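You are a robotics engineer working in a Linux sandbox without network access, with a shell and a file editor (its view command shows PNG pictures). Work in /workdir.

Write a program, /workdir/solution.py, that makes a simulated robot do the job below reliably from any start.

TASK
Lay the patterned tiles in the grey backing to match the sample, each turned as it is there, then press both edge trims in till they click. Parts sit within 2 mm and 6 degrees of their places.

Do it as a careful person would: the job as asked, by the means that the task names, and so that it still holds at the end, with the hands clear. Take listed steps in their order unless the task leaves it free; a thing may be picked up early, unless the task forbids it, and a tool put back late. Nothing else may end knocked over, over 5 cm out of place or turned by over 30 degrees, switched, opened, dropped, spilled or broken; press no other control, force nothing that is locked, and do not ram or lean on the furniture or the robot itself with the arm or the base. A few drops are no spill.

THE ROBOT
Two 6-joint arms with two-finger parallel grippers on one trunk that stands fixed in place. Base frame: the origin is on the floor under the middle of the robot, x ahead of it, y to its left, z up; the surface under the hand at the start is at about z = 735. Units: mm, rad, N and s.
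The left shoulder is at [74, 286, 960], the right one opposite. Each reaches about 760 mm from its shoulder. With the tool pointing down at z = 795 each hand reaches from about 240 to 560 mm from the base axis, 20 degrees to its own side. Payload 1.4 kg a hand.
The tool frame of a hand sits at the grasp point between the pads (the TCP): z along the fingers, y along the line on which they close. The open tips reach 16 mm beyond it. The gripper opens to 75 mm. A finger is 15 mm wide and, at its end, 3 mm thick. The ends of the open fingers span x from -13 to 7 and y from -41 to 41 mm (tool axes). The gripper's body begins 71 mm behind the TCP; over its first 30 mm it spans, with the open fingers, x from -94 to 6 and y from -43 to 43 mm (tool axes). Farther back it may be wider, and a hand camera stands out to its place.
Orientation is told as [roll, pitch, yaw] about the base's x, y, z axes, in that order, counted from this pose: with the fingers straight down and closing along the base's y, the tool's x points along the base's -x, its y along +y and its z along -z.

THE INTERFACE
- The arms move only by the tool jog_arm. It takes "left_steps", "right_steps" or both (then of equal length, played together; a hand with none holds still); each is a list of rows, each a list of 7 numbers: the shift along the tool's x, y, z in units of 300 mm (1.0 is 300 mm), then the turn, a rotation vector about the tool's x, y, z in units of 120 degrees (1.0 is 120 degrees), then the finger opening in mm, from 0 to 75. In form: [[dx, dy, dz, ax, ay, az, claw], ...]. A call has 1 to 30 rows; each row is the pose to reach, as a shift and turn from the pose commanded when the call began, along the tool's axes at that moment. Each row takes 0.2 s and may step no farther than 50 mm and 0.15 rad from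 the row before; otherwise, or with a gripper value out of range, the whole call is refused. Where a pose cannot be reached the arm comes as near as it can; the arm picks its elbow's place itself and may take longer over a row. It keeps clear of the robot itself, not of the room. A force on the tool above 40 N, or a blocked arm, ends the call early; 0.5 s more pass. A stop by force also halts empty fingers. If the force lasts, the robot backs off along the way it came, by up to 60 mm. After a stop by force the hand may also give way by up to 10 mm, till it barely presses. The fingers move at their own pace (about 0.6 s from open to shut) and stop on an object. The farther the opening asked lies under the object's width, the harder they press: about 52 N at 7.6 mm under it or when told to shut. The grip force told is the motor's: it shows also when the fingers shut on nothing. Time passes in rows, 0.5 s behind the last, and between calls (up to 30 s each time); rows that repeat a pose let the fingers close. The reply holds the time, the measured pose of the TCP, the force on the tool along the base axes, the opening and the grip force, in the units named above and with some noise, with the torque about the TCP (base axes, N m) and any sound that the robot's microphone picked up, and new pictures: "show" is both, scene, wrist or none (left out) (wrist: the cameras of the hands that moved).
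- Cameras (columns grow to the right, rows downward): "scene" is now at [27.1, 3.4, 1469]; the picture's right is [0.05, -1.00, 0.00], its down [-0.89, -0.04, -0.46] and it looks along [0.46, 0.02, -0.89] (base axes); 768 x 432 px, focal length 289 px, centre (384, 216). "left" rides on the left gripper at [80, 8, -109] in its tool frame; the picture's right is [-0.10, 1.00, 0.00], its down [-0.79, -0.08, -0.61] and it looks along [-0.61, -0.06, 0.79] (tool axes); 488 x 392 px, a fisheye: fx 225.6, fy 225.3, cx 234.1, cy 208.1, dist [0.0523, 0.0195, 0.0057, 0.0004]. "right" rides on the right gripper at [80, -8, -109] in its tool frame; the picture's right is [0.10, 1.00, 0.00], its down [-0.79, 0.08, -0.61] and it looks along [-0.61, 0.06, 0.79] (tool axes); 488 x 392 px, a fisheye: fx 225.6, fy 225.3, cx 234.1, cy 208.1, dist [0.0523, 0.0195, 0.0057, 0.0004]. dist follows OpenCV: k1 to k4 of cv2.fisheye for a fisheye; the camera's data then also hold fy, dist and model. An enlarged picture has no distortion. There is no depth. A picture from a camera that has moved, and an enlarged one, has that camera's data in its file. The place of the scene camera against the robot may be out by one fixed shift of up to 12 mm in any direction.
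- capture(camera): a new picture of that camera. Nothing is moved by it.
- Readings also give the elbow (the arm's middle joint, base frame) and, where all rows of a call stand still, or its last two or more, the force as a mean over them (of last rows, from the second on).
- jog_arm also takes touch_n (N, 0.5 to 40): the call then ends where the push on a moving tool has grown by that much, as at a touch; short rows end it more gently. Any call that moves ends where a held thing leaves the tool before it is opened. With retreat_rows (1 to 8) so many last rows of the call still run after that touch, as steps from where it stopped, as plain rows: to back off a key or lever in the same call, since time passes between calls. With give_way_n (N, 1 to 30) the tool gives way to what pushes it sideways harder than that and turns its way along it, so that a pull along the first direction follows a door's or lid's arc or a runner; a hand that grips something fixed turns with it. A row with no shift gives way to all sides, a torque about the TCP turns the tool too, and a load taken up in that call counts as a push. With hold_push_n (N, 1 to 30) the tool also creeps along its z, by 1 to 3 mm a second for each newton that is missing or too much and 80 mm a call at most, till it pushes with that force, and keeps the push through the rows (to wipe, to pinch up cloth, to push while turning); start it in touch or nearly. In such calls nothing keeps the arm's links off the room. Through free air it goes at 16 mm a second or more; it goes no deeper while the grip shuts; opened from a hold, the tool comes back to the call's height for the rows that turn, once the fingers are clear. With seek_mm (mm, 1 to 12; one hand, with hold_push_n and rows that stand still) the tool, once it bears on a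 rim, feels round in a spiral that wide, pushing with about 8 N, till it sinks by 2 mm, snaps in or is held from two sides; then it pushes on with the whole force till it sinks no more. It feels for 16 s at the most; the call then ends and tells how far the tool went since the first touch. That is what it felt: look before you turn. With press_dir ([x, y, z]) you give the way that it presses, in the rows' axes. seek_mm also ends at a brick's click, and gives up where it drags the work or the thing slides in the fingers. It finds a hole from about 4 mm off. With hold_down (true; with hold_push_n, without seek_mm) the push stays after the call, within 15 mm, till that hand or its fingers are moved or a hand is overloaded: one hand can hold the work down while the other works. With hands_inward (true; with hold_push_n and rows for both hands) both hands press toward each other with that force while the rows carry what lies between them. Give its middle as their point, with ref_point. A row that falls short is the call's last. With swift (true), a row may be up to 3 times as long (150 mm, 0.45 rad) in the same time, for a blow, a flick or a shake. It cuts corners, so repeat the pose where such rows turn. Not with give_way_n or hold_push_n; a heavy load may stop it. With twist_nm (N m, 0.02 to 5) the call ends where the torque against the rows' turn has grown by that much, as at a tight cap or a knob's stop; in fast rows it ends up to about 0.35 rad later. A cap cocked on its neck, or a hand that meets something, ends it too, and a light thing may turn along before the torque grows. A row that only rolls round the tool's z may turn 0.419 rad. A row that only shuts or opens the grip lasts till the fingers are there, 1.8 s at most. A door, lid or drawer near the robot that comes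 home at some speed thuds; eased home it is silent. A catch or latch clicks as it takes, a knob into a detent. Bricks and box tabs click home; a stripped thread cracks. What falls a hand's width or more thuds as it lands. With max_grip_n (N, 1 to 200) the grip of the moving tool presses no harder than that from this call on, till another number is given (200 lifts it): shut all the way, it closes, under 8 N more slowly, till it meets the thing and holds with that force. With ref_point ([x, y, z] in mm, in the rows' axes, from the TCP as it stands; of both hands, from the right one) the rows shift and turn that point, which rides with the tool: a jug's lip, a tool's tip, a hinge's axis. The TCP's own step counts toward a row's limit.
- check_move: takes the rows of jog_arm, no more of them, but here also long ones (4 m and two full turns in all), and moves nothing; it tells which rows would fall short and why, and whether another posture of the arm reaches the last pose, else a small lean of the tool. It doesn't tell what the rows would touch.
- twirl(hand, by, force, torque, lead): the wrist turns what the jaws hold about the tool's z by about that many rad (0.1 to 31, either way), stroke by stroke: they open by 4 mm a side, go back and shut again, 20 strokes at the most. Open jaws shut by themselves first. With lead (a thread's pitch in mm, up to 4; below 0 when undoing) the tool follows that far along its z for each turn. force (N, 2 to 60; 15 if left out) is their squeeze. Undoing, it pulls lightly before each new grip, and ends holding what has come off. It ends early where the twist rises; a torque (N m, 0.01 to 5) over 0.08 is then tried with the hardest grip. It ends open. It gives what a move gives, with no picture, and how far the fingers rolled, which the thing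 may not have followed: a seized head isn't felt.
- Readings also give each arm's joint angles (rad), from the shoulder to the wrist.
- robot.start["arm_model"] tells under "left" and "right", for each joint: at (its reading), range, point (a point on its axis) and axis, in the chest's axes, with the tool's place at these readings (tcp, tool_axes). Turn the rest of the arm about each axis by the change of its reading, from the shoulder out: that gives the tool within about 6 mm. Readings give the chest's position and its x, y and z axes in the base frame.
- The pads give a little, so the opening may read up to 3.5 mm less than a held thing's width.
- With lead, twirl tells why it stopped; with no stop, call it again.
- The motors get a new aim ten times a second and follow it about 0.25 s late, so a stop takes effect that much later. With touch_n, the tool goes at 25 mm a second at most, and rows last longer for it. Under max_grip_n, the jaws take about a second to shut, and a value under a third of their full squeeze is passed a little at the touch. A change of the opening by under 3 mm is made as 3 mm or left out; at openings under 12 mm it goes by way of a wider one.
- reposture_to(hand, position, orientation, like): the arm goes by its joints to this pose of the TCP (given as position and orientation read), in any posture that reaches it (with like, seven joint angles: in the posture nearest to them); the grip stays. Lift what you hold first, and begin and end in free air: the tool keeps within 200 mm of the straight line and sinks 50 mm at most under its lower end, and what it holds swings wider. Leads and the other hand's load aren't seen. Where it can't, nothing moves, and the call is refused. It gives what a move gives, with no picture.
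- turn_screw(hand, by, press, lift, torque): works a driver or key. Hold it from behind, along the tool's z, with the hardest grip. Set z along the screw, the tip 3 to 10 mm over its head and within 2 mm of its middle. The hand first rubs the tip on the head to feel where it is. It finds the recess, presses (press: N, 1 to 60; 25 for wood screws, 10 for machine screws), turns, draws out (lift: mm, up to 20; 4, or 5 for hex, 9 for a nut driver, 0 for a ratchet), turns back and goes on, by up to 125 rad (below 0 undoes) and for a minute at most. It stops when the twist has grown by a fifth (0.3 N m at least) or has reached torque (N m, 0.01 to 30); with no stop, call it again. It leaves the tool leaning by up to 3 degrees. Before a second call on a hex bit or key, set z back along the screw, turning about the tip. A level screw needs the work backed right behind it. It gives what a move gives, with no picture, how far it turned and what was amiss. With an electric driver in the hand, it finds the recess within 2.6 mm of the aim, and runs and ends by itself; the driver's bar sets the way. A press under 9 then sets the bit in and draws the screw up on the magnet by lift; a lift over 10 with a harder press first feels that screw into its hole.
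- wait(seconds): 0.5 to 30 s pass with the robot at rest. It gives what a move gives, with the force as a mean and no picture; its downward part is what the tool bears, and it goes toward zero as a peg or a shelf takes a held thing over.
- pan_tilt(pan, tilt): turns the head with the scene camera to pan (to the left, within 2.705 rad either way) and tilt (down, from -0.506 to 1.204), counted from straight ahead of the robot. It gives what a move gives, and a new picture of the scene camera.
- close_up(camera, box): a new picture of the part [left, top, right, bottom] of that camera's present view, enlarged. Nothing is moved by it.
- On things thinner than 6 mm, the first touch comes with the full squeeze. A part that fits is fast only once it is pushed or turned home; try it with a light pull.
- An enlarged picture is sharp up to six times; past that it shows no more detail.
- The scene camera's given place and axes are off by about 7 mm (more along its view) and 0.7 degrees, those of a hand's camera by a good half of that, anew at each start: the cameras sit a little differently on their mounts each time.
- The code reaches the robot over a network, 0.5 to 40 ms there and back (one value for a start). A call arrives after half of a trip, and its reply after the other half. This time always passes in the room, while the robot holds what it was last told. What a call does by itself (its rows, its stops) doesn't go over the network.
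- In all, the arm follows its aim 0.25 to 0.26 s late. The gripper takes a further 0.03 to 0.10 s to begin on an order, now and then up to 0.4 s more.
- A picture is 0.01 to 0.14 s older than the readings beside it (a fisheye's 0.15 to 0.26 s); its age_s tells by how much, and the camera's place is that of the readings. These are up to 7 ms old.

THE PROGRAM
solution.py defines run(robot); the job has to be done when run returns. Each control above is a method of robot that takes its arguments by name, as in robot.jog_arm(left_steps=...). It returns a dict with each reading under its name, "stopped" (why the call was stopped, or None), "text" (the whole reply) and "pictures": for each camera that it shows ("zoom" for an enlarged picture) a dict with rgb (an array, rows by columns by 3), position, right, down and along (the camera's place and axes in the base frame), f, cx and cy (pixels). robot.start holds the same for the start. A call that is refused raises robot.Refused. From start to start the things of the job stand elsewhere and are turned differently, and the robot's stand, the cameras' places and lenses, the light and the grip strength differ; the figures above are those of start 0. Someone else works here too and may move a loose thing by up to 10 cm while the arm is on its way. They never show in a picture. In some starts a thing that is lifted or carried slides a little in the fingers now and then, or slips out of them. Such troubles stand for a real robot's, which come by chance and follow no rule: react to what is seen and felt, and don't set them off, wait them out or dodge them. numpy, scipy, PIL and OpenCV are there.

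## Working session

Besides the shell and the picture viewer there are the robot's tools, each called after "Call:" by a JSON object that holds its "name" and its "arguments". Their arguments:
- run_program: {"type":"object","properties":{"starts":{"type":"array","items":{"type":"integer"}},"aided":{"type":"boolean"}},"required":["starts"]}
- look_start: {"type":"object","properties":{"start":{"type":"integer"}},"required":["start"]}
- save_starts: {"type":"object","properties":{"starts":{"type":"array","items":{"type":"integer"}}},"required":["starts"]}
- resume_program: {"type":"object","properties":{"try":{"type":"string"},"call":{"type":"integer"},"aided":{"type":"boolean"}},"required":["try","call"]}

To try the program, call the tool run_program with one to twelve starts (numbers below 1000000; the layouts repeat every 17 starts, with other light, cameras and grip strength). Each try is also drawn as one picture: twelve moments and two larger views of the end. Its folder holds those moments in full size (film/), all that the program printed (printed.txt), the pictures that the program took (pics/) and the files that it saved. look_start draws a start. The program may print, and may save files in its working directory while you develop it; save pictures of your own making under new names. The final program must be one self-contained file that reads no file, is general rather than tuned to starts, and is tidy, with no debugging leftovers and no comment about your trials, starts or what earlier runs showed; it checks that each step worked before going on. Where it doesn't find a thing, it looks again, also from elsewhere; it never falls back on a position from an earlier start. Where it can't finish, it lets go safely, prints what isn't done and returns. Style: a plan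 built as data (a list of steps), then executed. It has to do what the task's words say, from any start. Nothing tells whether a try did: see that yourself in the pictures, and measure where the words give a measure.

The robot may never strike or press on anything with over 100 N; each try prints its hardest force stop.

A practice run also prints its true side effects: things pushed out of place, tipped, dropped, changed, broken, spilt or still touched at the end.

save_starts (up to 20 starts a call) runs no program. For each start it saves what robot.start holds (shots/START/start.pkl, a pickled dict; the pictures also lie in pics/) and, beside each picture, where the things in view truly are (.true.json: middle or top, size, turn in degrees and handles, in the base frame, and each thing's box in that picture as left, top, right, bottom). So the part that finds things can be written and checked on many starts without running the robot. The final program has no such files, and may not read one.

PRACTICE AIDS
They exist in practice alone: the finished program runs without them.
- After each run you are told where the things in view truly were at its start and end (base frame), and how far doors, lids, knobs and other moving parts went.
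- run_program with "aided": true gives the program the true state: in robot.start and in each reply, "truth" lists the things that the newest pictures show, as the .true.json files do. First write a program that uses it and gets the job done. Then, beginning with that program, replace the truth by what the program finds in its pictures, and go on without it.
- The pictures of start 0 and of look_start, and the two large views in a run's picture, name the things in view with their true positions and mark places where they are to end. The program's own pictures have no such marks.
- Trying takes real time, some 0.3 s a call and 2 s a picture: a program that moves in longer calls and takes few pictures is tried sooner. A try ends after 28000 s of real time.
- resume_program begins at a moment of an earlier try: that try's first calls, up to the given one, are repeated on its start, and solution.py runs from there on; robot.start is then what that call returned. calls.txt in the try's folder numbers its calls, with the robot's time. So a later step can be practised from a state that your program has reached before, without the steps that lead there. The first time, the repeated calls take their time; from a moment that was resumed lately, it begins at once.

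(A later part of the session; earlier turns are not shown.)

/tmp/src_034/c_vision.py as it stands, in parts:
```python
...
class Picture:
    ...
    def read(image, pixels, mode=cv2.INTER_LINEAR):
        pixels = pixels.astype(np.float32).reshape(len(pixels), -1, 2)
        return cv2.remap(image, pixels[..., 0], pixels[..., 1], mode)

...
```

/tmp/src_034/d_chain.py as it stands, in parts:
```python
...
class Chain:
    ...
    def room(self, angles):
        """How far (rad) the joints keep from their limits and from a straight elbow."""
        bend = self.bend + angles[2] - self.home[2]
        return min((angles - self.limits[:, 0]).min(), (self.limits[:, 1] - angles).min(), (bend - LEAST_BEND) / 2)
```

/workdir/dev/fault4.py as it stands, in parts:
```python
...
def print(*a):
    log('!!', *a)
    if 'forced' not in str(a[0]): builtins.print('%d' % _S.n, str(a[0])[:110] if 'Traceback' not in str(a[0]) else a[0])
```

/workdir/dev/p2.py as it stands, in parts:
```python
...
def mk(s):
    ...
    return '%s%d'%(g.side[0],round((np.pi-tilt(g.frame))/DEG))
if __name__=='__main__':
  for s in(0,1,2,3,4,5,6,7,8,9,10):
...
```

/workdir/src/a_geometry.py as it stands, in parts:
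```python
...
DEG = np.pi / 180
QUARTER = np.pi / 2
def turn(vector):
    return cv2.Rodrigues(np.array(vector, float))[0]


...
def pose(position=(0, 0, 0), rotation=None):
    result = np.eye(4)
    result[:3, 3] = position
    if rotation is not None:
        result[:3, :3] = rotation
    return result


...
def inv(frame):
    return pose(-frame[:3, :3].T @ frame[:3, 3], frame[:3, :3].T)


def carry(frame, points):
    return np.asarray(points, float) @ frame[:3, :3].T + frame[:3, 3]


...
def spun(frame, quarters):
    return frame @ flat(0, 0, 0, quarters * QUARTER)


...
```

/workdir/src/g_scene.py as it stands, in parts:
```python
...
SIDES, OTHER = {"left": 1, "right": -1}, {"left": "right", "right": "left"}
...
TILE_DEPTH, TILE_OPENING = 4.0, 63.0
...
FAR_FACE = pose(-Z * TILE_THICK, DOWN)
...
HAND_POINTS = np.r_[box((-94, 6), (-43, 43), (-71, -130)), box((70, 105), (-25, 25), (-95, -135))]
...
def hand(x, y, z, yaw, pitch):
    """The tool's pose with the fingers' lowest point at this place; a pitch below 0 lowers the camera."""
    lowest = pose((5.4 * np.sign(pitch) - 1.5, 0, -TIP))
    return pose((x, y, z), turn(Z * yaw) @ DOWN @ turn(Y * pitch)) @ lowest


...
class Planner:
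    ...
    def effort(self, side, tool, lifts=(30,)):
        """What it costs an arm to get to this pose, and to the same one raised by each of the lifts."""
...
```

```bash
cd /workdir; cat src/e_arm.py; cat src/f_find.py
```

```text
# ---------------------------------------------------------------- arms

OPEN = 75.0
ROW_UNITS = np.repeat([300.0, 120 * DEG], 3)
TIPS_BOX = [130, 110, 340, 280]
JOINT_DOUBT, BASE_DOUBT = 0.05, (15.0, 15.0, 8.0, 0.003, 0.003, 0.05)
TRAIL = np.array([2.7, 6.0, 1.5, 2.5, 3.5, 4.5]) / 1000
READING_RATIO = 120.0
SIGHTING_DOUBT = np.repeat([1.2, 0.004], 3)
# The upper front edge (x, z) of the space that the robot keeps free round its stand, and balls that enclose a hand.
STAND_EDGE = (162.0, 861.0)
HAND_BALLS = np.array([(x, side * y, z, radius) for side in (1, -1) for x, y, z, radius in
                       [(-9, 24, -15, 37), (-90, 54, -59, 17), (4, 53, -52, 17), (86, 7, -123, 23)]])


class Trouble(Exception):
    """Something did not go as it should; the step may be tried again."""


class OutOfReach(Trouble):
    """An arm cannot get to a pose."""


class Arm:
    """One arm with its camera.  Its poses are true ones in the kit frame, as far as they are learnt."""

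    def __init__(self, robot, side):
        self.robot, self.side, self.chain = robot, side, Chain(robot.start, side)
        self.base, self.first_base, self.drift = np.eye(4), np.eye(4), np.zeros(6)
        self.offsets, self.sightings, self.barred = np.zeros(6), [], []
        self.note(robot.start)
        self.aim, self.strain, self.opening, self.clicks = self.angles, np.zeros(6), OPEN, 0
        self.lens = Picture(robot.start["pictures"][side])
        self.mount = inv(self.chain.forward(self.angles)[0]) @ self.lens.told

    def note(self, reply):
        """Take in the readings; the tool's position refines the rounded joint angles."""
        angles = np.array(reply[self.side + "_joint angles"])[MOVING_JOINTS]
        frame, jacobian = self.chain.forward(angles)
        push = jacobian[:3]
        miss = np.array(reply[self.side + "_position"]) - frame[:3, 3]
        self.angles = angles + push.T @ np.linalg.solve(push @ push.T + READING_RATIO ** 2 * np.eye(3), miss)
        self.gap = reply[self.side + "_finger_gap"]
        self.force = np.array(reply[self.side + "_contact_force"])

    def posed(self, angles):
        return self.base @ self.chain.forward(angles + self.offsets)[0]

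    def solve(self, frame):
        """The joint readings at which the tool truly has this pose."""
        return self.chain.inverse(inv(self.base) @ frame) - self.offsets

    def room(self, frame):
        return self.chain.room(self.solve(frame))

    def intrusion(self, frame):
        """How far the hand would reach into the space that the robot keeps free before its stand."""
        centres = carry(self.chain.forward(self.solve(frame))[0], HAND_BALLS[:, :3])
        return (HAND_BALLS[:, 3] - norm(np.maximum(centres[:, ::2] - STAND_EDGE, 0))).max(initial=0.0)

    def is_barred(self, frame):
        """Whether the robot has already kept the arm from a pose much like this one."""
        return any(np.abs(self.solve(frame) - angles).max() < 0.2 for angles in self.barred)

    @property
    def tool(self):
        return self.posed(self.angles)

    @property
    def eye(self):
        return self.tool @ self.mount

    def look(self, zoom=None):
        """A new picture from the hand's camera, with the hand masked out."""
        reply = self.robot.close_up(camera=self.side, box=zoom) if zoom else self.robot.capture(camera=self.side)
        picture = Picture(next(iter(reply["pictures"].values())))
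        picture.whole, picture.free = picture.free, picture.masked(inv(self.mount), hand_bodies(self.gap))
        return picture

    def look_at(self, point, radius):
        """An enlarged picture of what is within `radius` of a point."""
        point = carry(inv(self.eye), point)
        size = np.array(self.lens.free.shape[::-1])
        half = np.clip(self.lens.focal[0] * radius / norm(point), 40, 150)
        centre = np.clip(self.lens.project(point), half + 1, size - half - 1)
        return self.look(np.round(np.r_[centre - half, centre + half]).astype(int).tolist())

    def find_fingers(self):
        """Learn where the camera sits on the hand from the outline of the open fingers."""
        picture, edges = self.look(TIPS_BOX), finger_edges(self.gap)
        shifts = lattice((10, 1), (10, 1), (17.5, 2.5)) @ self.mount[:3, :3].T
        start = picture.best_shift(inv(self.mount), edges, shifts, picture.whole)
        fit = picture.fit(start, edges, (3, 2, 1, 0.6), belief(8, 0.02), picture.whole)
        if fit.support > 0.78:
            self.mount = inv(fit.frame)
        return fit.support > 0.78

    def learn(self, fit, kit):
        """Improve the joints' offsets and the base's pose with one more sighting of the backing at `kit`."""
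        seen = inv(self.mount @ fit.frame)
        lever = np.eye(6)
        lever[:3, 3:] = np.cross(np.eye(3), seen[:3, 3])
        lever, seen = np.kron(np.eye(2), kit[:3, :3]) @ lever, kit @ seen
        if not self.sightings:
            guess = seen @ inv(self.tool) @ self.base
            self.base = flat(0, 0, 0, heading(guess))
            self.base[:3, 3] = seen[:3, 3] - self.tool[:3, 3]
            self.first_base = self.base
        spread = lever @ np.linalg.inv(fit.information + belief(50, 0.2)) @ lever.T + np.diag(SIGHTING_DOUBT ** 2)
        self.sightings.append((self.angles, seen, np.linalg.inv(spread)))
        prior = np.diag(np.r_[np.full(6, JOINT_DOUBT), BASE_DOUBT] ** -2.0)
        for _ in range(3):
            normal, pull = prior.copy(), -prior @ np.r_[self.offsets, self.drift]
            back = np.kron(np.eye(2), self.base[:3, :3].T)
            for angles, seen, weight in self.sightings:
                frame, jacobian = self.chain.forward(angles + self.offsets)
                rigid = np.eye(6)
                rigid[:3, 3:] = np.cross(frame[:3, 3], np.eye(3))
                jacobian = back.T @ np.c_[jacobian, rigid]
                frame = self.base @ frame
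                miss = np.r_[seen[:3, 3] - frame[:3, 3], rotvec(seen[:3, :3] @ frame[:3, :3].T)]
                weight = weight / (1 + miss @ weight @ miss / 25) if len(self.sightings) > 2 else weight
                normal += jacobian.T @ weight @ jacobian
                pull += jacobian.T @ weight @ miss
            step = np.linalg.solve(normal, pull)
            self.offsets, self.drift = self.offsets + step[:6], self.drift + step[6:]
            self.base = self.first_base @ twist(self.drift)

    def send(self, aims, opening=None, **options):
        """Aim the motors at these joint angles in turn."""
        self.opening = self.opening if opening is None else float(opening)
        frames = [self.chain.forward(self.aim)[0]]
        for angles in aims:
            last, frame = frames[-1], self.chain.forward(angles)[0]
            step = untwist(inv(last) @ frame)
            count = int(max(norm(step[:3]) / 45, norm(step[3:]) / 0.14)) + 1
            frames += [between(last, frame, (k + 1) / count) for k in range(count)]
        for first in range(0, len(frames) - 1, 30):
            steps = [untwist(inv(frames[first]) @ frame) / ROW_UNITS for frame in frames[first + 1:first + 31]]
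            rows = [np.round(step, 7).tolist() + [self.opening] for step in steps]
            reply = self.robot.jog_arm(**{self.side + "_steps": rows}, **options)
            self.note(reply)
            self.clicks += any(line.startswith("heard") and ("snap" in line or "click" in line)
                               for line in reply["text"].splitlines())
            if reply["stopped"] or "out of reach" in reply["text"]:
                self.aim, self.strain = self.angles, np.zeros(6)
                if reply["stopped"]:
                    raise Trouble(f"the {self.side} arm {reply['stopped']}")
                self.barred.append(aims[-1])
                raise OutOfReach(f"the robot is in the way of its {self.side} arm")
        self.aim = aims[-1]

    def within_reach(self, frame):
        """The pose, drawn in level toward the shoulder as far as it has to be, if that helps."""
        inward = (carry(self.base, self.chain.points[0]) - frame[:3, 3]) * (1, 1, 0)
        for distance in range(0, 200, 4):
            nearer = pose(inward * distance / norm(inward)) @ frame
            if self.room(nearer) > 0.03:
                return nearer
        return frame

    def route(self, first, goal, pace):
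        """Joint angles from the first ones to the goal's, with the tool on a straight line where it can be."""
        a, b = self.posed(first), self.posed(goal)
        count = max(norm(b[:3, 3] - a[:3, 3]) / pace, np.abs(goal - first).max() / min(0.13, pace / 150))
        count = int(1.3 * count) + 1
        stations = []
        for share in np.arange(1, count) / count:
            share = share * share * (3 - 2 * share)
            angles = first + share * (goal - first)
            frame = pose(a[:3, 3] + share * (b[:3, 3] - a[:3, 3]), self.posed(angles)[:3, :3])
            frame = frame if self.room(frame) > 0 else self.within_reach(frame)
            stations.append(self.solve(frame) if self.room(frame) > 0 else angles)
        return stations + [goal]

    def edge(self, *frames, pace=4.0, rest=1, opening=None):
        """Shift the aim by what the tool lacks of these poses, and by as much as friction makes each joint trail."""
        goals = [self.solve(frame) for frame in frames]
        if min(map(self.chain.room, goals)) < -0.03:
            raise OutOfReach(f"the {self.side} arm does not reach that far")
        lead, last, aims = np.clip(self.aim - self.angles, -TRAIL, TRAIL), self.angles, []
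        self.strain += self.aim - self.angles - lead
        self.aim = self.angles + lead
        for goal in goals:
            for angles in self.route(last, goal, pace):
                lead, last = np.clip(lead + 3 * (angles - last), -TRAIL, TRAIL), angles
                aims.append(angles + lead)
        self.send(aims + aims[-1:] * rest, opening)

    def move(self, *frames, pace=24.0, opening=None):
        """Go through free air, where nothing but friction and weight keeps the tool from its aim."""
        self.edge(*frames, pace=pace, rest=2, opening=opening)
        self.aim, self.strain = self.angles + np.clip(self.aim - self.angles, -TRAIL, TRAIL), np.zeros(6)

    @property
    def lead(self):
        """How far the aim has run ahead of a tool that is held back."""
        return (self.posed(self.aim + self.strain) - self.tool)[:3, 3]

    def settle(self, frame, slack, most_lead=14):
        """Work against friction till the readings put the tool at this pose."""
        for attempt in range(6):
            miss = untwist(inv(self.tool) @ frame)
            if max(np.abs(miss[:3]).max(), 60 * norm(miss[3:])) < slack * (1 + attempt / 5):
                return
            self.edge(between(self.tool, frame, 0.85 if attempt else 1), pace=5)
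            if norm(self.lead) > most_lead:
                raise Trouble(f"something holds the {self.side} hand back")

    def bear(self, frame, pace=6.0):
        """Aim at a pose that may lie beyond what the tool touches; the soft joints then press."""
        self.aim, self.strain = self.aim + self.strain, np.zeros(6)
        aims = self.route(self.aim, self.solve(frame), pace)
        self.send(aims + aims[-1:])

    def relax(self):
        self.bear(self.tool, pace=10)

    def grip(self, opening, squeeze=200):
        """Work the fingers while the aim stays as it is."""
        self.send([self.aim] * 3, opening, max_grip_n=squeeze)


# ---------------------------------------------------------------- finding things

TILE_ROUGH = {kind: tile_edges(kind, 7) for kind in (*KINDS, FACE_DOWN)}
TILE_FINE = {kind: tile_edges(kind, 2.5) for kind in (*KINDS, FACE_DOWN)}
TILE_PLAIN = {kind: edges._replace(mix=np.full_like(edges.mix, ANY_MIX)) for kind, edges in TILE_FINE.items()}
TILE_PATTERN = {kind: chosen(edges, np.abs(edges.points).max(axis=1) < TILE_HALF - 2)
                for kind, edges in TILE_FINE.items()}
TRIM_ROUGH, TRIM_FINE = trim_edges(10), trim_edges(3)
TRIM_END, TRIM_STUB = (chosen(TRIM_FINE, TRIM_FINE.points[:, 1] > TRIM_HALF[1] - length) for length in (1, 23))
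TILE_LEANS = [turn(Z * way) @ X * lean * DEG for lean in (15, 30, 45, 60) for way in np.arange(8) * QUARTER / 2]
LOOSE_TILE = belief(12, 0.1)
STANDING_TRIM = belief((8, 8, 0.5), (0.002, 0.002, 0.05))
HELD_TRIM = belief((0.5, 5, 0.3), 0.002)
FACE = lattice((21, 3), (21, 3), (0, 1))
RIM = lattice((75, 150), (150, 5), (0, 1))
TINTS, GREY_TINTS = np.array([MIXES[kind] for kind in KINDS]), (0.25, 0.12, 0.08)


def coloured(kind, quarter):
    """Which points of a tile's face are coloured (1), white (-1) or on the border (0)."""
    patch = (pattern(kind) @ turn(Z * quarter * QUARTER)[:2, :2].T).astype(np.float32)
    depth = np.array([cv2.pointPolygonTest(patch, tuple(point[:2]), True) for point in FACE])
    return np.sign(depth) * (np.abs(depth) > 2)


FACES = {(kind, quarter): coloured(kind, quarter) for kind in KINDS for quarter in range(4)}


def face_tints(picture, frame):
    """The colours on a tile's top without their brightness, and which of them are in view."""
    rgb = picture.read(picture.rgb, picture.project(carry(frame, FACE)))[:, 0]
    return rgb / (rgb.mean(axis=1, keepdims=True) + 1), picture.in_view(frame, FACE)


def read_face(picture, frame):
    """The kind and the quarter turn of the pattern at this pose, and how well they fit, from 0 to 1."""
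    (tint, seen), best = face_tints(picture, frame), (None, 0, 0.0)
    for (kind, quarter), face in FACES.items():
        colour, white = tint[seen & (face > 0)], tint[seen & (face < 0)]
        if min(len(colour), len(white)) > 12:
            contrast = colour.mean(axis=0) - white.mean(axis=0)
            scatter = (colour.var(axis=0) + white.var(axis=0)).sum()
            score = contrast @ contrast / (contrast @ contrast + 2 * scatter + 1e-3)
            if KINDS[np.argmax(TINTS @ contrast)] == kind and score > best[2]:
                best = (kind, quarter, score)
    return best


def fit_backing(picture, frame, contents, free):
    """The fit of the backing with the parts that lie in it, whose patterns help."""
    fit = Fit(frame, 0.0, 0, None)
    bodies = [carry(part.frame, body) for part in contents for body in part.bodies]
    patterns = [placed(part.frame, TILE_PATTERN[part.kind]) for part in contents if part.kind in KINDS]
    for reaches in ((9, 6, 4), (3, 2, 1.2)):
        edges = backing_edges(inv(fit.frame)[:3, 3], 4)
        edges = chosen(edges, picture.in_view(fit.frame, edges.points, picture.masked(fit.frame, bodies, 2)))
        fit = picture.fit(frame, joined([edges] + patterns), reaches, belief(20, 0.07), free, fit.frame)
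    return fit


def search_backing(picture, eye, x_range, y_range, yaws, contents=(), free=None):
    """The backing in the camera's frame, wherever it lies near the xy plane of the frame that `eye` is in."""
    best, edges = None, rough_backing_edges()
    for lean in ((0, 0, 0), (4, 0, 0), (-4, 0, 0), (0, 4, 0), (0, -4, 0)):
        plane = inv(pose(eye[:3, 3], turn(np.array(lean) * DEG) @ eye[:3, :3]))
        view = TopView(picture, plane, x_range, y_range, 2.5, free)
        for _, place in view.search(edges, yaws, 0.05, 30, least_seen=0.5, most=3):
            fit = fit_backing(picture, plane @ place, contents, free)
            if best is None or fit.count * fit.support > best.count * best.support:
                best = fit
        if best and best.support > 0.85:
            break
    return best if best and best.support > 0.7 and best.count > 250 else None


def search_sample(picture, easel):
    """The top of the sample's tiles in the camera's frame, wherever it is near the xy plane of `easel`."""
    rough, fine = sample_edges(12), sample_edges(5)
    for depth in (0, -20, 20, -40, 40, -65, 65, -90, 90):
        plane = easel @ pose(Z * depth)
        view = TopView(picture, plane, (-170, 170), (-280, 280), 2.0)
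        for _, place in view.search(rough, np.arange(-12, 13, 3) * DEG, 0.05, 30, least_seen=0.9, most=3):
            fit = picture.fit(plane @ place, fine, (6, 4, 3, 3, 2, 2), belief(30, 0.2))
            if fit.count > 0.9 * len(fine.mix):
                return fit.frame
    return None


def refit_tile(picture, kind, guess, level, spread):
    """The best fit of a tile within `spread` of the guess, or else leaning any way from the `level` pose there.

    Several depths are tried, as a tile's side can pass for its top.
    """
    ray, shifts = guess[:3, 3] / norm(guess[:3, 3]), lattice((spread, 1), (spread, 1), (0, 1))
    leaning = [level @ pose(rotation=turn(lean)) for lean in TILE_LEANS]
    best, most = guess, 0
    for frame, depth in itertools.product([guess] + leaning, (0, 7, -7, 15, -15)):
        start = picture.best_shift(pose(ray * depth) @ frame, TILE_ROUGH[kind], shifts)
        if frame is not guess:
            start = picture.fit(start, TILE_FINE[kind], (5, 4), belief(12, 0.25)).frame
        fit = picture.fit(start, TILE_FINE[kind], (4, 2.5, 1.5), LOOSE_TILE)
        merit = fit.count * (1 - abs(depth) / 150) * (1 if frame is guess else 0.85)
        if merit > most:
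            best, most = fit.frame, merit
            if fit.support > 0.92:
                break
    return picture.fit(best, TILE_PLAIN[kind], (1.5, 0.8, 0.8), LOOSE_TILE)


def fit_held_tile(picture, kind, frame, closing):
    """The fit of a tile between the pads, where it can only slide and pivot; `closing` is its axis across them."""
    across = np.eye(3)[closing]
    edges = joined([TILE_PLAIN[kind], upright_edges(across, inv(frame)[:3, 3])])

    def fit(pivot, shifts, prior):
        start = picture.best_shift(frame @ pose(rotation=turn(across * pivot)), TILE_ROUGH[kind], shifts)
        start = picture.fit(frame, TILE_FINE[kind], (2.5, 1.5), prior, start=start).frame
        return picture.fit(frame, edges, (1.2, 0.8, 0.8), prior, start=start)

    best = fit(0, lattice((0, 1), (0, 1), (4, 0.5)), belief(0.3 - 0.15 * across + 5 * Z, 0.004 + 0.05 * across))
    if best.support < 0.9:
        slides = lattice(*((8 * (1 - share), 1) for share in across))
        prior = belief(5 - 4.7 * across, 0.02 + 0.3 * across)
        slid = max((fit(pivot * DEG, slides, prior) for pivot in (0, -7, 7, -15, 15)), key=lambda other: other.count)
        best = slid if slid.support > best.support + 0.07 else best
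    return best


def shows(picture, kind, frame, clearness):
    """Whether the tile at this pose has this pattern, turned this way; a tile's back is plain pink."""
    if kind == FACE_DOWN:
        tint, seen = face_tints(picture, frame)
        warmth = (tint[:, 0] - tint[:, 2])[seen]
        return len(warmth) > 100 and 0.12 < warmth.mean() < 0.42 and warmth.std() < 0.012 / clearness
    seen_kind, quarter, score = read_face(picture, frame)
    return (seen_kind, quarter) == (kind, 0) and score > clearness


def search_tiles(picture, plane, x_range, y_range, free, kinds=KINDS):
    """The tiles near the xy plane of `plane`, as (kind, pose in the camera's frame, whether the fit is a sure one)."""
    view, yaws, found = TopView(picture, plane, x_range, y_range, 2.0, free), np.arange(0, 360, 6) * DEG, []
    for kind, edges in ((kind, TILE_FINE[kind]) for kind in kinds):
        for score, place in view.search(TILE_ROUGH[kind], yaws, 0.25, 20, least_seen=0.6, most=20):
            fit = picture.fit(plane @ place, edges, (5, 3, 2, 1), LOOSE_TILE, free)
            if fit.support > 0.75 and fit.count > 0.45 * len(edges.mix) and shows(picture, kind, fit.frame, 0.55):
                found.append((1 + fit.support, kind, fit.frame, True))
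            elif score > 0.55 and shows(picture, kind, plane @ place, 0.35):
                found.append((score, kind, plane @ place, False))
    kept = []
    for _, kind, frame, sure in sorted(found, key=lambda item: -item[0]):
        if all(norm(np.cross(frame[:3, 3], other[:3, 3])) > 25 * norm(frame[:3, 3]) for _, other, _ in kept):
            kept.append((kind, frame, sure))
    return kept


def fit_trim(picture, frame, spread, free=None):
    """A standing trim's fit, looked for within `spread` across and along it."""
    shifts = lattice((spread[0], 1), (spread[1], 1), (0, 1))
    return picture.fit(picture.best_shift(frame, TRIM_FINE, shifts, free), TRIM_FINE, (3, 2, 1.2), STANDING_TRIM, free)


def fit_held_trim(picture, frame, spread):
    """The fit of a held trim's near end, looked for within `spread` along it."""
    start = picture.best_shift(frame, TRIM_STUB, lattice((1, 1), (spread, 0.5), (0, 1)))
    return picture.fit(start, TRIM_STUB, (2, 1.2), HELD_TRIM)


def shows_trim(picture, fit):
    """Whether a fit is that of a trim whose end at +y is in view."""
    return fit.support > 0.4 and picture.fit(fit.frame, TRIM_END, (2,), HELD_TRIM).count > 7


def stands_out(picture, frame, free):
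    """Whether a trim at this pose looks more like metal than the board on both sides, along most of its length."""
    middle = lattice((0, 1), (130, 5), (0, 1))

    def metal(offset):
        shade = picture.read(picture.rgb, picture.project(carry(frame, middle + offset)))[:, 0]
        return (shade @ MIXES["blue"]) / (shade.mean(axis=1) + 1)

    beside = [np.min([metal((side * x, 0, -TRIM_HEIGHT)) for x in (10, 16, 24)], axis=0) for side in (-1, 1)]
    seen = picture.in_view(frame, middle, free)
    return np.sum(seen & (metal(0) > np.maximum(*beside) + 0.05)) > 0.7 * seen.sum()


def same_line(a, b):
    """Whether two poses are those of one trim."""
    offsets = carry(inv(a) @ b, [Y * -60, Y * 60])
    return np.abs(offsets[:, 0]).max() < 18 and abs(offsets[:, 1].mean()) < 250


def search_trims(picture, plane, x_range, y_range, free):
    """The trims that stand with their tops near the xy plane of `plane`, as poses in the camera's frame."""
    view, found = TopView(picture, plane, x_range, y_range, 2.0, free), []
    for _, place in view.search(TRIM_ROUGH, np.arange(0, 180, 1.5) * DEG, 0.75, 20, least_seen=0.6, most=30):
        if not any(same_line(other, plane @ place) for other in found):
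            fit = fit_trim(picture, plane @ place, (2, 24), free)
            if fit.support > 0.55 and stands_out(picture, fit.frame, free):
                found.append(fit.frame)
    return found


def best_span(places, votes, reach, halves):
    """The sum of the votes in the best span, and its middle, which is within `reach` of 0."""
    order = np.argsort(places)
    totals = np.r_[0, np.cumsum(votes[order])]
    middles, halves = (values.ravel() for values in np.meshgrid(np.arange(-reach, reach + 0.1, 0.5), halves))
    low, high = (np.searchsorted(places[order], middles + sign * halves) for sign in (-1, 1))
    best = np.argmax(totals[high] - totals[low] - halves / 10 - np.abs(middles) / 100)
    return totals[high[best]] - totals[low[best]], middles[best]


def fit_fallen_trim(picture, kit, marks, guess, spread):
    """The pose in the backing's frame of a trim that is within `spread` of the guess, or None.

    Whichever face is up, the trim is the band in which the marks, seen from above, look as grey as the backing's rim.
    Grey counts for less where it spreads right across, as glare does.
    """
    marks, rim = (points[picture.in_view(kit, points)] for points in (marks, RIM))
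    if min(len(marks), len(rim)) < 10:
        return None
    shade, white = (picture.read(picture.rgb, picture.project(carry(kit, points)))[:, 0] for points in (marks, rim))
    shade /= np.median(white, axis=0) + 1
    level = shade.mean(axis=1)
    untinted = np.all(shade @ TINTS.T < np.outer(level, GREY_TINTS), axis=1)
    grey = untinted & (level > np.where(marks[:, 2] == 0, 0.8, 0.4))
    eye = inv(kit)[:3, 3]
    x, y, _ = carry(inv(guess), eye + (marks - eye) * ((guess[2, 3] - eye[2]) / (marks[:, 2:] - eye[2]))).T
    near = (np.abs(y) < 115) & (np.abs(x) < spread[0] + 40)
    rows = np.unique(np.round(y[near] / 9), return_inverse=True)[1]
    votes = np.where(grey[near], 1 - (np.bincount(rows, grey[near]) / np.bincount(rows))[rows], -1.5)
    _, across, slant = max((*best_span((x + slant * y)[near], votes, spread[0], np.arange(4.5, 12)), slant)
                           for slant in np.arange(-spread[0], spread[0] + 1, 2) * DEG / 4)
    inside = np.abs(x + slant * y - across) < 3.5
    if np.sum(grey & inside & near) < max(12, 0.8 * np.sum(inside & near)):
        return None
    along = best_span(y[inside], np.where(grey[inside], 1, -2), spread[1], [TRIM_HALF[1]])[1]
    return guess @ flat(across, 0, 0, slant) @ pose(Y * along)
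```

```bash
cd /workdir; cat > /tmp/t20.py <<'EOF'
src=open('dev/p2.py').read(); exec(src[:src.index("if __name__")])
from multiprocessing import Pool
def scan(a):
    s,side,gp=a
    j,b=mk(s); P=j.planner; in_hand=inv(hand(0,0,-4,0,gp*DEG)); best=[]
    for x,y,z,roll,eighth,quarter,pitch in itertools.product((-120,-60,0,60),(-180,-120,-60,0,60),(115,170),(70,90,110),range(8),range(4),(0,-25,25)):
        grip = FAR_FACE @ hand(0, 0, -TILE_DEPTH, quarter * QUARTER, pitch * DEG)
        if abs((in_hand @ grip)[1, 1]) < 0.5:
            place = spun(pose((x, y, z), turn(-X * SIDES[side] * roll * DEG)), eighth / 2)
            tools = [(side, place @ inv(in_hand)), (OTHER[side], place @ grip),(OTHER[side], place @ pose(-Z * 45) @ grip)]
            if all(carry(tool, HAND_POINTS)[:, 2].min() > 35 for _, tool in tools):
                c=0
                for e in tools:
                    c+=P.effort(*e,(0,))
                    if not np.isfinite(c): break
                if np.isfinite(c): best.append((round(c,2),x,y,z,roll,eighth,quarter,pitch))
    best.sort()
    return s,b[:2],side,gp,len(best),best[:3]
if __name__=='__main__':
    with Pool(2) as Pp:
        for r in Pp.imap(scan,[(s,side,0) for s in (0,1,3,7,10) for side in SIDES]): print(r,flush=True)
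EOF
time timeout 550 python3 /tmp/t20.py; cat src/d_chain.py
```

```text
(0, array([415.,  25.]), 'left', 0, 164, [(np.float64(6.55), -120, -180, 170, 90, 0, 1, -25), (np.float64(6.55), -60, -180, 115, 90, 0, 1, -25), (np.float64(6.55), -60, -180, 170, 90, 0, 1, -25)])
(0, array([415.,  25.]), 'right', 0, 129, [(np.float64(6.55), -60, 0, 170, 90, 0, 1, 25), (np.float64(6.55), -60, 60, 170, 90, 0, 1, 25), (np.float64(6.55), -60, 60, 170, 90, 0, 3, -25)])
(1, array([365.,  75.]), 'left', 0, 118, [(np.float64(6.55), -60, -180, 170, 90, 0, 1, -25), (np.float64(6.55), -60, -180, 170, 90, 0, 3, 25), (np.float64(6.55), 0, -180, 115, 90, 0, 1, -25)])
(1, array([365.,  75.]), 'right', 0, 122, [(np.float64(6.55), -60, 60, 170, 90, 0, 1, 25), (np.float64(6.55), -60, 60, 170, 90, 0, 3, -25), (np.float64(6.55), 0, -60, 170, 90, 0, 1, 25)])
(3, array([465., 125.]), 'left', 0, 160, [(np.float64(6.55), -120, -180, 170, 90, 0, 3, 25), (np.float64(6.55), -60, -180, 115, 90, 0, 3, 25), (np.float64(6.55), -60, -180, 170, 90, 0, 3, 25)])
(3, array([465., 125.]), 'right', 0, 197, [(np.float64(6.55), -120, -60, 170, 90, 0, 1, 25), (np.float64(6.55), -120, 0, 170, 90, 0, 1, 25), (np.float64(6.55), -120, 0, 170, 90, 0, 3, -25)])
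(7, array([415., -25.]), 'left', 0, 161, [(np.float64(6.55), -120, -180, 115, 90, 0, 1, -25), (np.float64(6.55), -120, -120, 170, 90, 0, 1, -25), (np.float64(6.55), -60, -180, 115, 90, 0, 1, -25)])
(7, array([415., -25.]), 'right', 0, 119, [(np.float64(6.55), -60, 60, 170, 90, 0, 1, 25), (np.float64(6.55), 0, 0, 170, 90, 0, 1, 25), (np.float64(6.55), 0, 60, 115, 90, 0, 1, 25)])
(10, array([315., 125.]), 'left', 0, 63, [(np.float64(6.55), 60, -180, 170, 90, 0, 3, 25), (np.float64(6.55), 60, -120, 170, 90, 0, 3, 25), (np.float64(6.61), 60, -60, 170, 90, 0, 3, 25)])
(10, array([315., 125.]), 'right', 0, 87, [(np.float64(6.55), -60, 60, 170, 90, 0, 3, -25), (np.float64(6.55), 0, 0, 170, 90, 0, 1, 25), (np.float64(6.55), 0, 0, 170, 90, 0, 3, -25)])

# ---------------------------------------------------------------- kinematics

MOVING_JOINTS = [0, 1, 3, 4, 5, 6]
LEAST_BEND = 0.42


def angle_about(axis, a, b):
    return np.arctan2(axis @ np.cross(a, b), a @ b - (a @ axis) * (b @ axis))


class Chain:
    """One arm's joints: a swivel, three parallel hinges, and two wrist axes that meet."""

    def __init__(self, start, side):
        model = start["arm_model"][side]
        chest = pose(start["chest position"], np.array(start["chest axes"]).T)
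        self.home = np.array(model["at"])[MOVING_JOINTS]
        self.limits = np.array(model["range"])[MOVING_JOINTS]
        self.points = carry(chest, np.array(model["point"])[MOVING_JOINTS])
        axes = np.array(model["axis"])[MOVING_JOINTS] @ chest[:3, :3].T
        self.axes = axes / norm(axes)[:, None]
        self.tool = chest @ pose(model["tcp"], Rotation.from_matrix(np.array(model["tool_axes"]).T).as_matrix())
        self.wrist = self.points[4] + self.axes[4] * ((self.points[5] - self.points[4]) @ self.axes[4])
        self.wrist_in_tool = carry(inv(self.tool), self.wrist)
        self.upper, self.fore = np.diff(self.points[1:4], axis=0)
        self.bend = angle_about(self.axes[2], self.upper, self.fore)

    def forward(self, angles):
        """The tool's pose, and its Jacobian: shift and turn along the base axes per joint."""
        frame, points, axes = np.eye(4), [], []
        for point, axis, change in zip(self.points, self.axes, angles - self.home):
            points.append(carry(frame, point))
            axes.append(frame[:3, :3] @ axis)
            rotation = turn(axis * change)
            frame = frame @ pose(point - rotation @ point, rotation)
        frame = frame @ self.tool
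        return frame, np.r_[np.cross(axes, frame[:3, 3] - points).T, np.transpose(axes)]

    def inverse(self, frame):
        """The joint angles for a tool pose; the arm comes out straight if the pose is too far."""
        swivel_axis, hinge, _, _, yaw_axis, roll_axis = self.axes
        foot, shoulder, _, knuckle = self.points[:4]
        wrist = carry(frame, self.wrist_in_tool) - foot
        swivel = angle_about(swivel_axis, self.wrist - foot, wrist)
        back = turn(-swivel * swivel_axis)
        spin = back @ frame[:3, :3] @ self.tool[:3, :3].T
        pointing = spin @ roll_axis
        sense = np.sign(hinge @ np.cross(yaw_axis, roll_axis))
        yaw = sense * (np.arcsin(np.clip(hinge @ pointing, -1, 1)) - np.arcsin(hinge @ roll_axis))
        yawed = turn(yaw * yaw_axis)
        pitch = angle_about(hinge, yawed @ roll_axis, pointing)
        pitched = turn(pitch * hinge)
        roll = angle_about(roll_axis, yaw_axis, (pitched @ yawed).T @ spin @ yaw_axis)
        reach = foot + back @ wrist - pitched @ (self.wrist - knuckle) - shoulder
        a, b = norm(self.upper), norm(self.fore)
        elbow = np.arccos(np.clip((reach @ reach - a * a - b * b) / (2 * a * b), -1, 1)) - self.bend
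        lift = angle_about(hinge, self.upper + turn(elbow * hinge) @ self.fore, reach)
        angles = self.home + (swivel, lift, elbow, pitch - lift - elbow, yaw, roll)
        middle = self.limits.mean(axis=1)
        return middle + wrap(angles - middle)

    def room(self, angles):
        """How far (rad) the joints keep from their limits and from a straight elbow."""
        bend = self.bend + angles[2] - self.home[2]
        return min((angles - self.limits[:, 0]).min(), (self.limits[:, 1] - angles).min(), (bend - LEAST_BEND) / 2)

real	0m8.821s
user	0m16.631s
sys	0m0.158s
```

```bash
cd /workdir; cat > /tmp/t20.py <<'EOF'
src=open('dev/p2.py').read(); exec(src[:src.index("if __name__")])
from multiprocessing import Pool
def scan(a):
    s,side,gp=a
    j,b=mk(s); P=j.planner; in_hand=inv(hand(0,0,-4,0,gp*DEG)); out=[]
    for z in (880,910,940):
      for x in (300,340,380,420):
        row=[]
        for y in (-200,-150,-100,-50,0,50,100):
          best=(np.inf,)
          for roll,eighth,quarter,pitch in itertools.product((70,90,110),range(8),range(4),(0,-25,25)):
            grip = FAR_FACE @ hand(0, 0, -TILE_DEPTH, quarter * QUARTER, pitch * DEG)
            if abs((in_hand @ grip)[1, 1]) < 0.5:
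                place = j.arms[side].base@spun(pose((x, y*SIDES[side], z), turn(-X * SIDES[side] * roll * DEG)), eighth / 2)
                tools = [(side, place @ inv(in_hand)), (OTHER[side], place @ grip),(OTHER[side], place @ pose(-Z * 45) @ grip)]
                if all(carry(tool, HAND_POINTS)[:, 2].min() > 35 for _, tool in tools):
                    c=0
                    for e in tools:
                        c+=P.effort(*e,(0,))
                        if not np.isfinite(c): break
                    if np.isfinite(c):
                        r=min(j.arms[sd].room(t) for sd,t in tools)
                        best=min(best,(round(c-3*min(r,.3),2),roll,eighth,quarter,pitch,round(r,2)))
          row.append('-' if len(best)==1 else '%d/%d/%d/%d(%.2f)'%best[1:])
        out.append('%d %d '%(z,x)+' '.join('%-20s'%r for r in row))
    return '%s %s %s\n'%(s,side,gp)+'\n'.join(out)
if __name__=='__main__':
    with Pool(2) as Pp:
        for r in Pp.imap(scan,[(0,side,0) for side in SIDES]): print(r,flush=True)
EOF
time timeout 550 python3 /tmp/t20.py; cat dev/mkresume.py; cat dev/trace.py; cat dev/fault5.py
```

```text
0 left 0
880 300 90/0/1/-25(0.20)     90/0/1/-25(0.08)     -                    -                    -                    -                    -                   
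880 340 90/0/1/-25(0.29)     90/0/1/-25(0.18)     90/0/1/-25(0.08)     -                    -                    -                    -                   
880 380 90/0/1/-25(0.27)     90/0/1/-25(0.28)     90/0/1/-25(0.19)     90/0/3/25(0.11)      -                    -                    -                   
880 420 90/0/1/-25(0.21)     90/0/1/-25(0.40)     90/0/1/-25(0.31)     90/0/3/25(0.23)      90/0/3/25(0.18)      90/0/3/25(0.14)      -                   
910 300 90/0/1/-25(0.25)     90/0/1/-25(0.16)     90/0/1/-25(0.06)     90/7/1/-25(0.06)     -                    -                    -                   
910 340 90/0/1/-25(0.22)     90/0/1/-25(0.25)     90/0/1/-25(0.16)     90/0/3/25(0.08)      90/7/3/25(0.09)      90/7/3/25(0.05)      -                   
910 380 90/0/1/-25(0.18)     90/0/1/-25(0.35)     90/0/1/-25(0.26)     90/0/3/25(0.19)      90/0/3/25(0.13)      90/0/3/25(0.09)      -                   
910 420 90/0/1/-25(0.13)     90/0/1/-25(0.37)     90/0/1/-25(0.37)     90/0/3/25(0.30)      90/0/3/25(0.25)      90/0/3/25(0.14)      -                   
940 300 90/0/1/-25(0.14)     90/0/1/-25(0.25)     90/0/1/-25(0.16)     90/0/3/25(0.08)      70/0/3/25(0.28)      70/0/3/25(0.39)      70/0/3/25(0.33)     
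940 340 90/0/1/-25(0.12)     90/0/1/-25(0.33)     90/0/1/-25(0.25)     90/0/3/25(0.18)      90/0/3/25(0.12)      90/0/3/25(0.08)      70/0/3/25(0.33)     
940 380 90/0/1/-25(0.09)     90/0/1/-25(0.32)     90/0/1/-25(0.34)     90/0/3/25(0.27)      90/0/3/25(0.22)      90/0/3/25(0.16)      70/0/3/25(0.32)     
940 420 90/7/1/-25(0.27)     90/0/1/-25(0.28)     90/0/1/-25(0.40)     90/0/3/25(0.37)      90/0/3/25(0.26)      90/0/3/25(0.14)      70/0/3/25(0.32)     
0 right 0
880 300 90/0/3/-25(0.20)     90/0/3/-25(0.08)     -                    -                    -                    -                    -                   
880 340 90/0/3/-25(0.29)     90/0/3/-25(0.18)     90/0/1/25(0.08)      -                    -                    -                    -                   
880 380 90/0/3/-25(0.27)     90/0/3/-25(0.28)     90/0/1/25(0.19)      90/0/1/25(0.11)      -                    -                    -                   
880 420 90/0/3/-25(0.21)     90/0/3/-25(0.40)     90/0/1/25(0.31)      90/0/1/25(0.23)      90/0/1/25(0.18)      90/0/1/25(0.14)      -                   
910 300 90/0/3/-25(0.25)     90/0/3/-25(0.16)     90/0/1/25(0.06)      90/1/3/-25(0.06)     -                    -                    -                   
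910 340 90/0/3/-25(0.22)     90/0/3/-25(0.25)     90/0/1/25(0.16)      90/0/1/25(0.08)      90/1/1/25(0.09)      90/1/1/25(0.05)      -                   
910 380 90/0/3/-25(0.18)     90/0/3/-25(0.35)     90/0/1/25(0.26)      90/0/1/25(0.19)      90/0/1/25(0.13)      90/0/1/25(0.09)      -                   
910 420 90/0/3/-25(0.13)     90/0/3/-25(0.37)     90/0/1/25(0.37)      90/0/1/25(0.30)      90/0/1/25(0.25)      90/0/1/25(0.14)      -                   
940 300 90/0/3/-25(0.14)     90/0/3/-25(0.25)     90/0/1/25(0.16)      90/0/1/25(0.08)      70/0/1/25(0.28)      70/0/1/25(0.39)      70/0/1/25(0.33)     
940 340 90/0/3/-25(0.12)     90/0/3/-25(0.33)     90/0/1/25(0.25)      90/0/1/25(0.18)      90/0/1/25(0.12)      90/0/1/25(0.08)      70/0/1/25(0.33)     
940 380 90/0/3/-25(0.09)     90/0/3/-25(0.32)     90/0/1/25(0.34)      90/0/1/25(0.27)      90/0/1/25(0.22)      90/0/1/25(0.16)      70/0/1/25(0.32)     
940 420 90/1/3/-25(0.27)     90/0/3/-25(0.28)     90/0/1/25(0.40)      90/0/1/25(0.37)      90/0/1/25(0.26)      90/0/1/25(0.14)      70/0/1/25(0.32)     
import pickle,sys,base64,zlib,numpy as np
run,title=sys.argv[1],sys.argv[2]
st=pickle.load(open(f'/workdir/runs/{run}/trace.pkl','rb'))[1]
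key=[k for k in st if title in k][0]; n,blob=st[key]
s=pickle.load(open(f'/workdir/shots/{run.split("start")[1]}/start.pkl','rb')); s={k:v for k,v in s.items() if k not in('pictures','truth','text')}
data=base64.b64encode(zlib.compress(pickle.dumps((s,blob)))).decode()
open('/tmp/resume.py','w').write(f'''
import base64, zlib
_start, _blob = pickle.loads(zlib.decompress(base64.b64decode("{data}")))
def _ri(j, r):
    r.start = {{**_start, 'pictures': {{s: next(iter(r.capture(camera=s)['pictures'].values())) for s in SIDES}}}}
    _i(j, r); d = pickle.loads(_blob)
    for k, a in j.arms.items(): vars(a).update(d['arms'][k])
    j.out = d['out']; vars(j.scene).update(d['scene']); j.scene.loose = [Part(*x) for x in d['scene']['loose']]
    _S.skip = 2
Job.__init__ = _ri
PLAN = PLAN[[s.title for s in PLAN].index("{key}"):]
''')
print(run,key,n)


import pickle, copy, builtins, traceback, time as _time
np.set_printoptions(precision=1, suppress=True, linewidth=200)
U = np.repeat([1, DEG], 3)
def _things(rep):
    t = rep.get('truth') or []
    return [x for x in (t.get('things', []) if isinstance(t, dict) else t) if 'shirt' not in x['name']]
class _S: seen = []; n = 0; t = 0.0; lines = []; looks = []; states = {}; job = None; fmax = 0; jogs = []
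def log(*a): _S.lines.append('%4d %5.0f ' % (_S.n, _S.t) + ' '.join(str(x) for x in a))
def print(*a): log('!!', *a); builtins.print('%d %.0f' % (_S.n, _S.t), *a)
class _Robot:
    def __init__(s, r): _S.seen = [(t['name'], np.array(t['centre'])) for t in _things(r.start)]; s.r = r; s.start = r.start; s.Refused = r.Refused
    def __getattr__(s, k):
        def f(**kw):
            rep = getattr(s.r, k)(**kw); _S.n += 1; _S.t = rep.get('time_s', _S.t)
            if k == 'jog_arm':
                side = 'left' if 'left_steps' in kw else 'right'
                extra = [l for l in rep['text'].split('\n') if l and not l.startswith(('left_', 'right_', 'time', 'chest', 'head', 'truth', 'left joints', 'right joints'))]
                F = np.array(rep[side + '_contact_force'])
                _S.jogs.append((_S.n, side, len(kw[side + '_steps']), rep[side + '_position'], F, rep[side + '_finger_gap']))
                if extra or norm(F) > 7: log('   jog', side, 'F', F, 'gap', rep[side + '_finger_gap'], extra)
            for t in _things(rep):
                c = np.array(t['centre']); key = t['name']
                if not any(n == key and norm(c - o) < 2.5 for n, o in _S.seen):
                    _S.seen.append((key, c)); l = _S.job and _S.job.load
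                    if not (l and l.part.kind in key and c[2] > 771): log('      TRUTH', key, c, t.get('yaw'), t.get('tilt'))
            return rep
        return f
def _wrap(cls, name, after=None, before=None):
    old = getattr(cls, name)
    def new(self, *a, **k):
        if before: before(self, *a, **k)
        r = old(self, *a, **k)
        if after: after(self, r, *a, **k)
        return r
    setattr(cls, name, new)
def _u(T): return untwist(T) / U
def _look(a, p, zoom=None):
    j = _S.job; l = j.load
    _S.looks.append((_S.n, a.side, a.tool, a.mount, a.gap, copy.deepcopy(j.scene), l and (l.part.kind, l.in_hand)))
_wrap(Arm, 'look', _look)
_wrap(Arm, 'find_fingers', lambda a, r: log('fingers', a.side, r, a.mount[:3, 3]))
_fb = fit_backing
def fit_backing(*a, **k): _S.fb = _fb(*a, **k); return _S.fb
_fh = fit_held_tile
def fit_held_tile(p, k, f, c):
    r = _fh(p, k, f, c); log('    heldtile %.2f' % r.support, _u(inv(f) @ r.frame)); return r
_S.rf = (None, 0, 0)
_S.fr = Fit(None, 0, 0, None); _fr = fit_trim
def fit_trim(*a, **k): _S.fr = _fr(*a, **k); return _S.fr
_fht = fit_held_trim
def fit_held_trim(*a, **k): _S.fr = _fht(*a, **k); return _S.fr
_wrap(Job, 'make_room', lambda j, r, t: log('  made room', _u(j.scene.kit)))
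_rf = read_face
def read_face(*a, **k): _S.rf = _rf(*a, **k); return _S.rf
_so = stands_out
def stands_out(*a, **k): _S.so = _so(*a, **k); return _S.so
_cm = corner_misses
def corner_misses(f, g):
    r = _cm(f, g); log('      miss', _u(inv(g) @ f), 'xy %.2f' % np.abs(r[:, :2]).max()); return r
_wrap(Job, 'glimpse_backing', lambda j, r, a, p, g: log('    kit %.2f n%d' % (_S.fb.support, _S.fb.count), _u(inv(g) @ a.eye @ _S.fb.frame), 'NO' * (r is None)))
_rt = refit_tile
def refit_tile(p, k, f, l, s): _S.ft = _rt(p, k, f, l, s); _S.refits.append((_S.n, k, f, s, _S.ft.frame, _S.ft.support)); return _S.ft
_S.refits = []
_wrap(Job, 'see_tile', lambda j, r, a, k, g, s: log('    tile %.2f %s%d %.2f' % (_S.ft.support, str(_S.rf[0])[0], _S.rf[1], _S.rf[2]), _u(inv(g) @ a.eye @ _S.ft.frame), 'NO' * (r is None), 'F', a.force))
_wrap(Job, 'scan', lambda j, r, a: log('  scan', a.side, a.tool[:3, 3].round(), 'missing', dict(j.scene.missing()), 'loose', len(j.scene.loose)))
_wrap(Job, 'find_parts', lambda j, r: log('parts', [(p.kind[0], p.frame[:3, 3].round().astype(int).tolist(), round(heading(p.frame) / DEG)) for p in j.scene.loose]))
_wrap(Job, 'read_sample', lambda j, r, s: log('sample', ' '.join(k[0] + str(q) for k, q in j.scene.wanted), _u(j.scene.sample)))
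_wrap(Job, 'take_tile', None, lambda j, m: log(' take', m.tile.kind, m.tile.frame[:3, 3].round(), m.grip.side, 'pitch %.0f' % ((np.pi - tilt(m.grip.frame)) / DEG), 'cell', m.cell, m.spot is not None and m.spot[:2, 3]))
_wrap(Job, 'take_trim', None, lambda j, m: log(' take trim', 'stray' * m.trim.stray, 'lying' * m.trim.lying, m.trim.frame[:3, 3].round(), m.grip.side, 'head %.0f' % (heading(m.place) / DEG), 'lean', (m.place @ m.grip.frame)[:2, 2] / -DEG, 'off %.0f' % carry(m.grip.frame, Z * TIP)[1]))
_wrap(Job, 'see_trim', lambda j, r, a, t, s: log('    trim %.2f' % _S.fr.support, 'NO' if r is None else _u(inv(_S.tg) @ t.frame)), lambda j, a, t, s: setattr(_S, 'tg', t.frame))
_wrap(Job, 'close_on', lambda j, r, a, *k: log('  held gap', a.gap, 'F', a.force), lambda j, a, p, *k: log('  close'))
_wrap(Job, 'see_held_trim', lambda j, r, *a: log('  held trim %.2f' % _S.fr.support, _tr(j.load.in_hand)))
def _tr(h): return np.r_[carry(inv(h), Z * TIP), np.arcsin(h[2, 1]) / DEG, np.arcsin(h[1, 2]) / DEG]
_wrap(Job, 'tongue', lambda j, r, g, l: log('      tongue', l * away(g), r[0], 'held %.1f' % r[1, 2], 'far', r[2, [0, 2]], 'F', j.load.arm.force, 'L', j.load.arm.lead))
_wrap(Job, 'spot_trim', lambda j, r, p, k, t, s: log('    spot', _u(t.frame)[[0, 1, 2, 5]], None if r is None else _u(r)[[0, 1, 2, 5]]))
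_wrap(Job, 'hand_over', lambda j, r, f: log('  handed', j.load.arm.side, j.load.hold, j.load.arm.gap), lambda j, f: log('  hand over', f, j.load.hold))
_wrap(Planner, 'meeting', lambda p, r, *a: log('  meeting', _u(r[0]), _tr(inv(r[2]))))
_wrap(Arm, 'grip', lambda a, r, o, *k: len(_S.job.out) > 1 and log('    grip', a.side, o, a.gap, 'F', a.force))
_wrap(Job, 'level_trim', lambda j, r, s: log('  levelled', _tr(j.load.in_hand), 'depth %.1f' % j.load.depth))
_wrap(Job, 'push', lambda j, r, a, *k: log('  pushed; clicks', a.clicks))
_wrap(Job, 'shove', lambda j, r, *a: log('  NUDGED'))
_wrap(Job, 'reach_for', lambda j, r, t, f, *a: log('  reach', t, r[0].side, _u(f)[[0, 1, 2, 5]], 'lean %.0f' % ((np.pi - tilt(r[1])) / DEG)))
_wrap(Job, 'let_go', lambda j, r, *a: log('  let go'))
_wrap(Job, 'recover', None, lambda j: log(' recover'))
_init = Job.__init__
def _i(j, r): _init(j, r); _S.job = j
Job.__init__ = _i
_perform = perform
def _state(job):
    robots = [a.robot for a in job.arms.values()]
    for a in job.arms.values(): a.robot = None
    lens = [a.lens for a in job.arms.values()]
    for a in job.arms.values(): a.lens = None
    try:
        d = dict(arms={k: {n: v for n, v in vars(a).items() if n not in ('chain', 'robot', 'lens')} for k, a in job.arms.items()}, out=list(job.out),
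                 scene={**vars(job.scene), 'loose': [(p.kind, p.frame, p.stray, p.lying) for p in job.scene.loose]})
        return pickle.dumps(d)
    finally:
        for a, r, l in zip(job.arms.values(), robots, lens): a.robot, a.lens = r, l
def perform(job, step, refused):
    log('STEP', step.title); _S.states[step.title] = (_S.n, _state(job)); return _perform(job, step, refused)
_run = run
def run(robot):
    try: _run(_Robot(robot))
    except Exception: print(traceback.format_exc())
    finally:
        open('log.txt', 'w').write('\n'.join(_S.lines) + '\n')
        looks = [(*l[:5], {**vars(l[5]), 'loose': [(p.kind, p.frame, p.stray, p.lying) for p in l[5].loose]}, l[6]) for l in _S.looks]
        pickle.dump((looks, _S.states, _S.jogs, _S.refits), open('trace.pkl', 'wb'))

_rng = None; _dropped = set()
def _seed(j):
    global _rng
    if _rng is None: _rng = np.random.default_rng(int(abs(j.arms['left'].robot.start['left_position'][0]) * 1000 + abs(j.arms['right'].robot.start['right_position'][1]) * 10))
    return _rng
def _tile(j, cell):
    l = j.load; r = _seed(j)
    if cell not in _dropped and r.random() < 0.6:
        _dropped.add(cell)
        end = raised(j.scene.kit @ j.scene.seat(cell), 22) @ inv(l.in_hand); rise = raised(l.arm.tool, max(0.0, CLEAR + TIP - l.arm.tool[2, 3])); over = raised(end, max(0.0, CLEAR + TIP - end[2, 3]))
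        share = r.uniform(0, 1); a, b = l.arm.solve(rise), l.arm.solve(over)
        goal = pose(rise[:3, 3] + share * (over[:3, 3] - rise[:3, 3]), l.arm.posed(a + share * (b - a))[:3, :3])
        j.travel(l.arm, l.arm.within_reach(goal)); log('FAULT tile', l.part.kind, _u(l.arm.tool @ l.in_hand)); l.arm.grip(58)
        raise Trouble('forced drop')
_wrap(Job, 'put_tile', None, _tile)
def print(*a):
    log('!!', *a)
    if 'forced' not in str(a[0]): builtins.print('%d' % _S.n, str(a[0])[:110] if 'Traceback' not in str(a[0]) else a[0])
real	0m4.356s
user	0m8.175s
sys	0m0.098s
```

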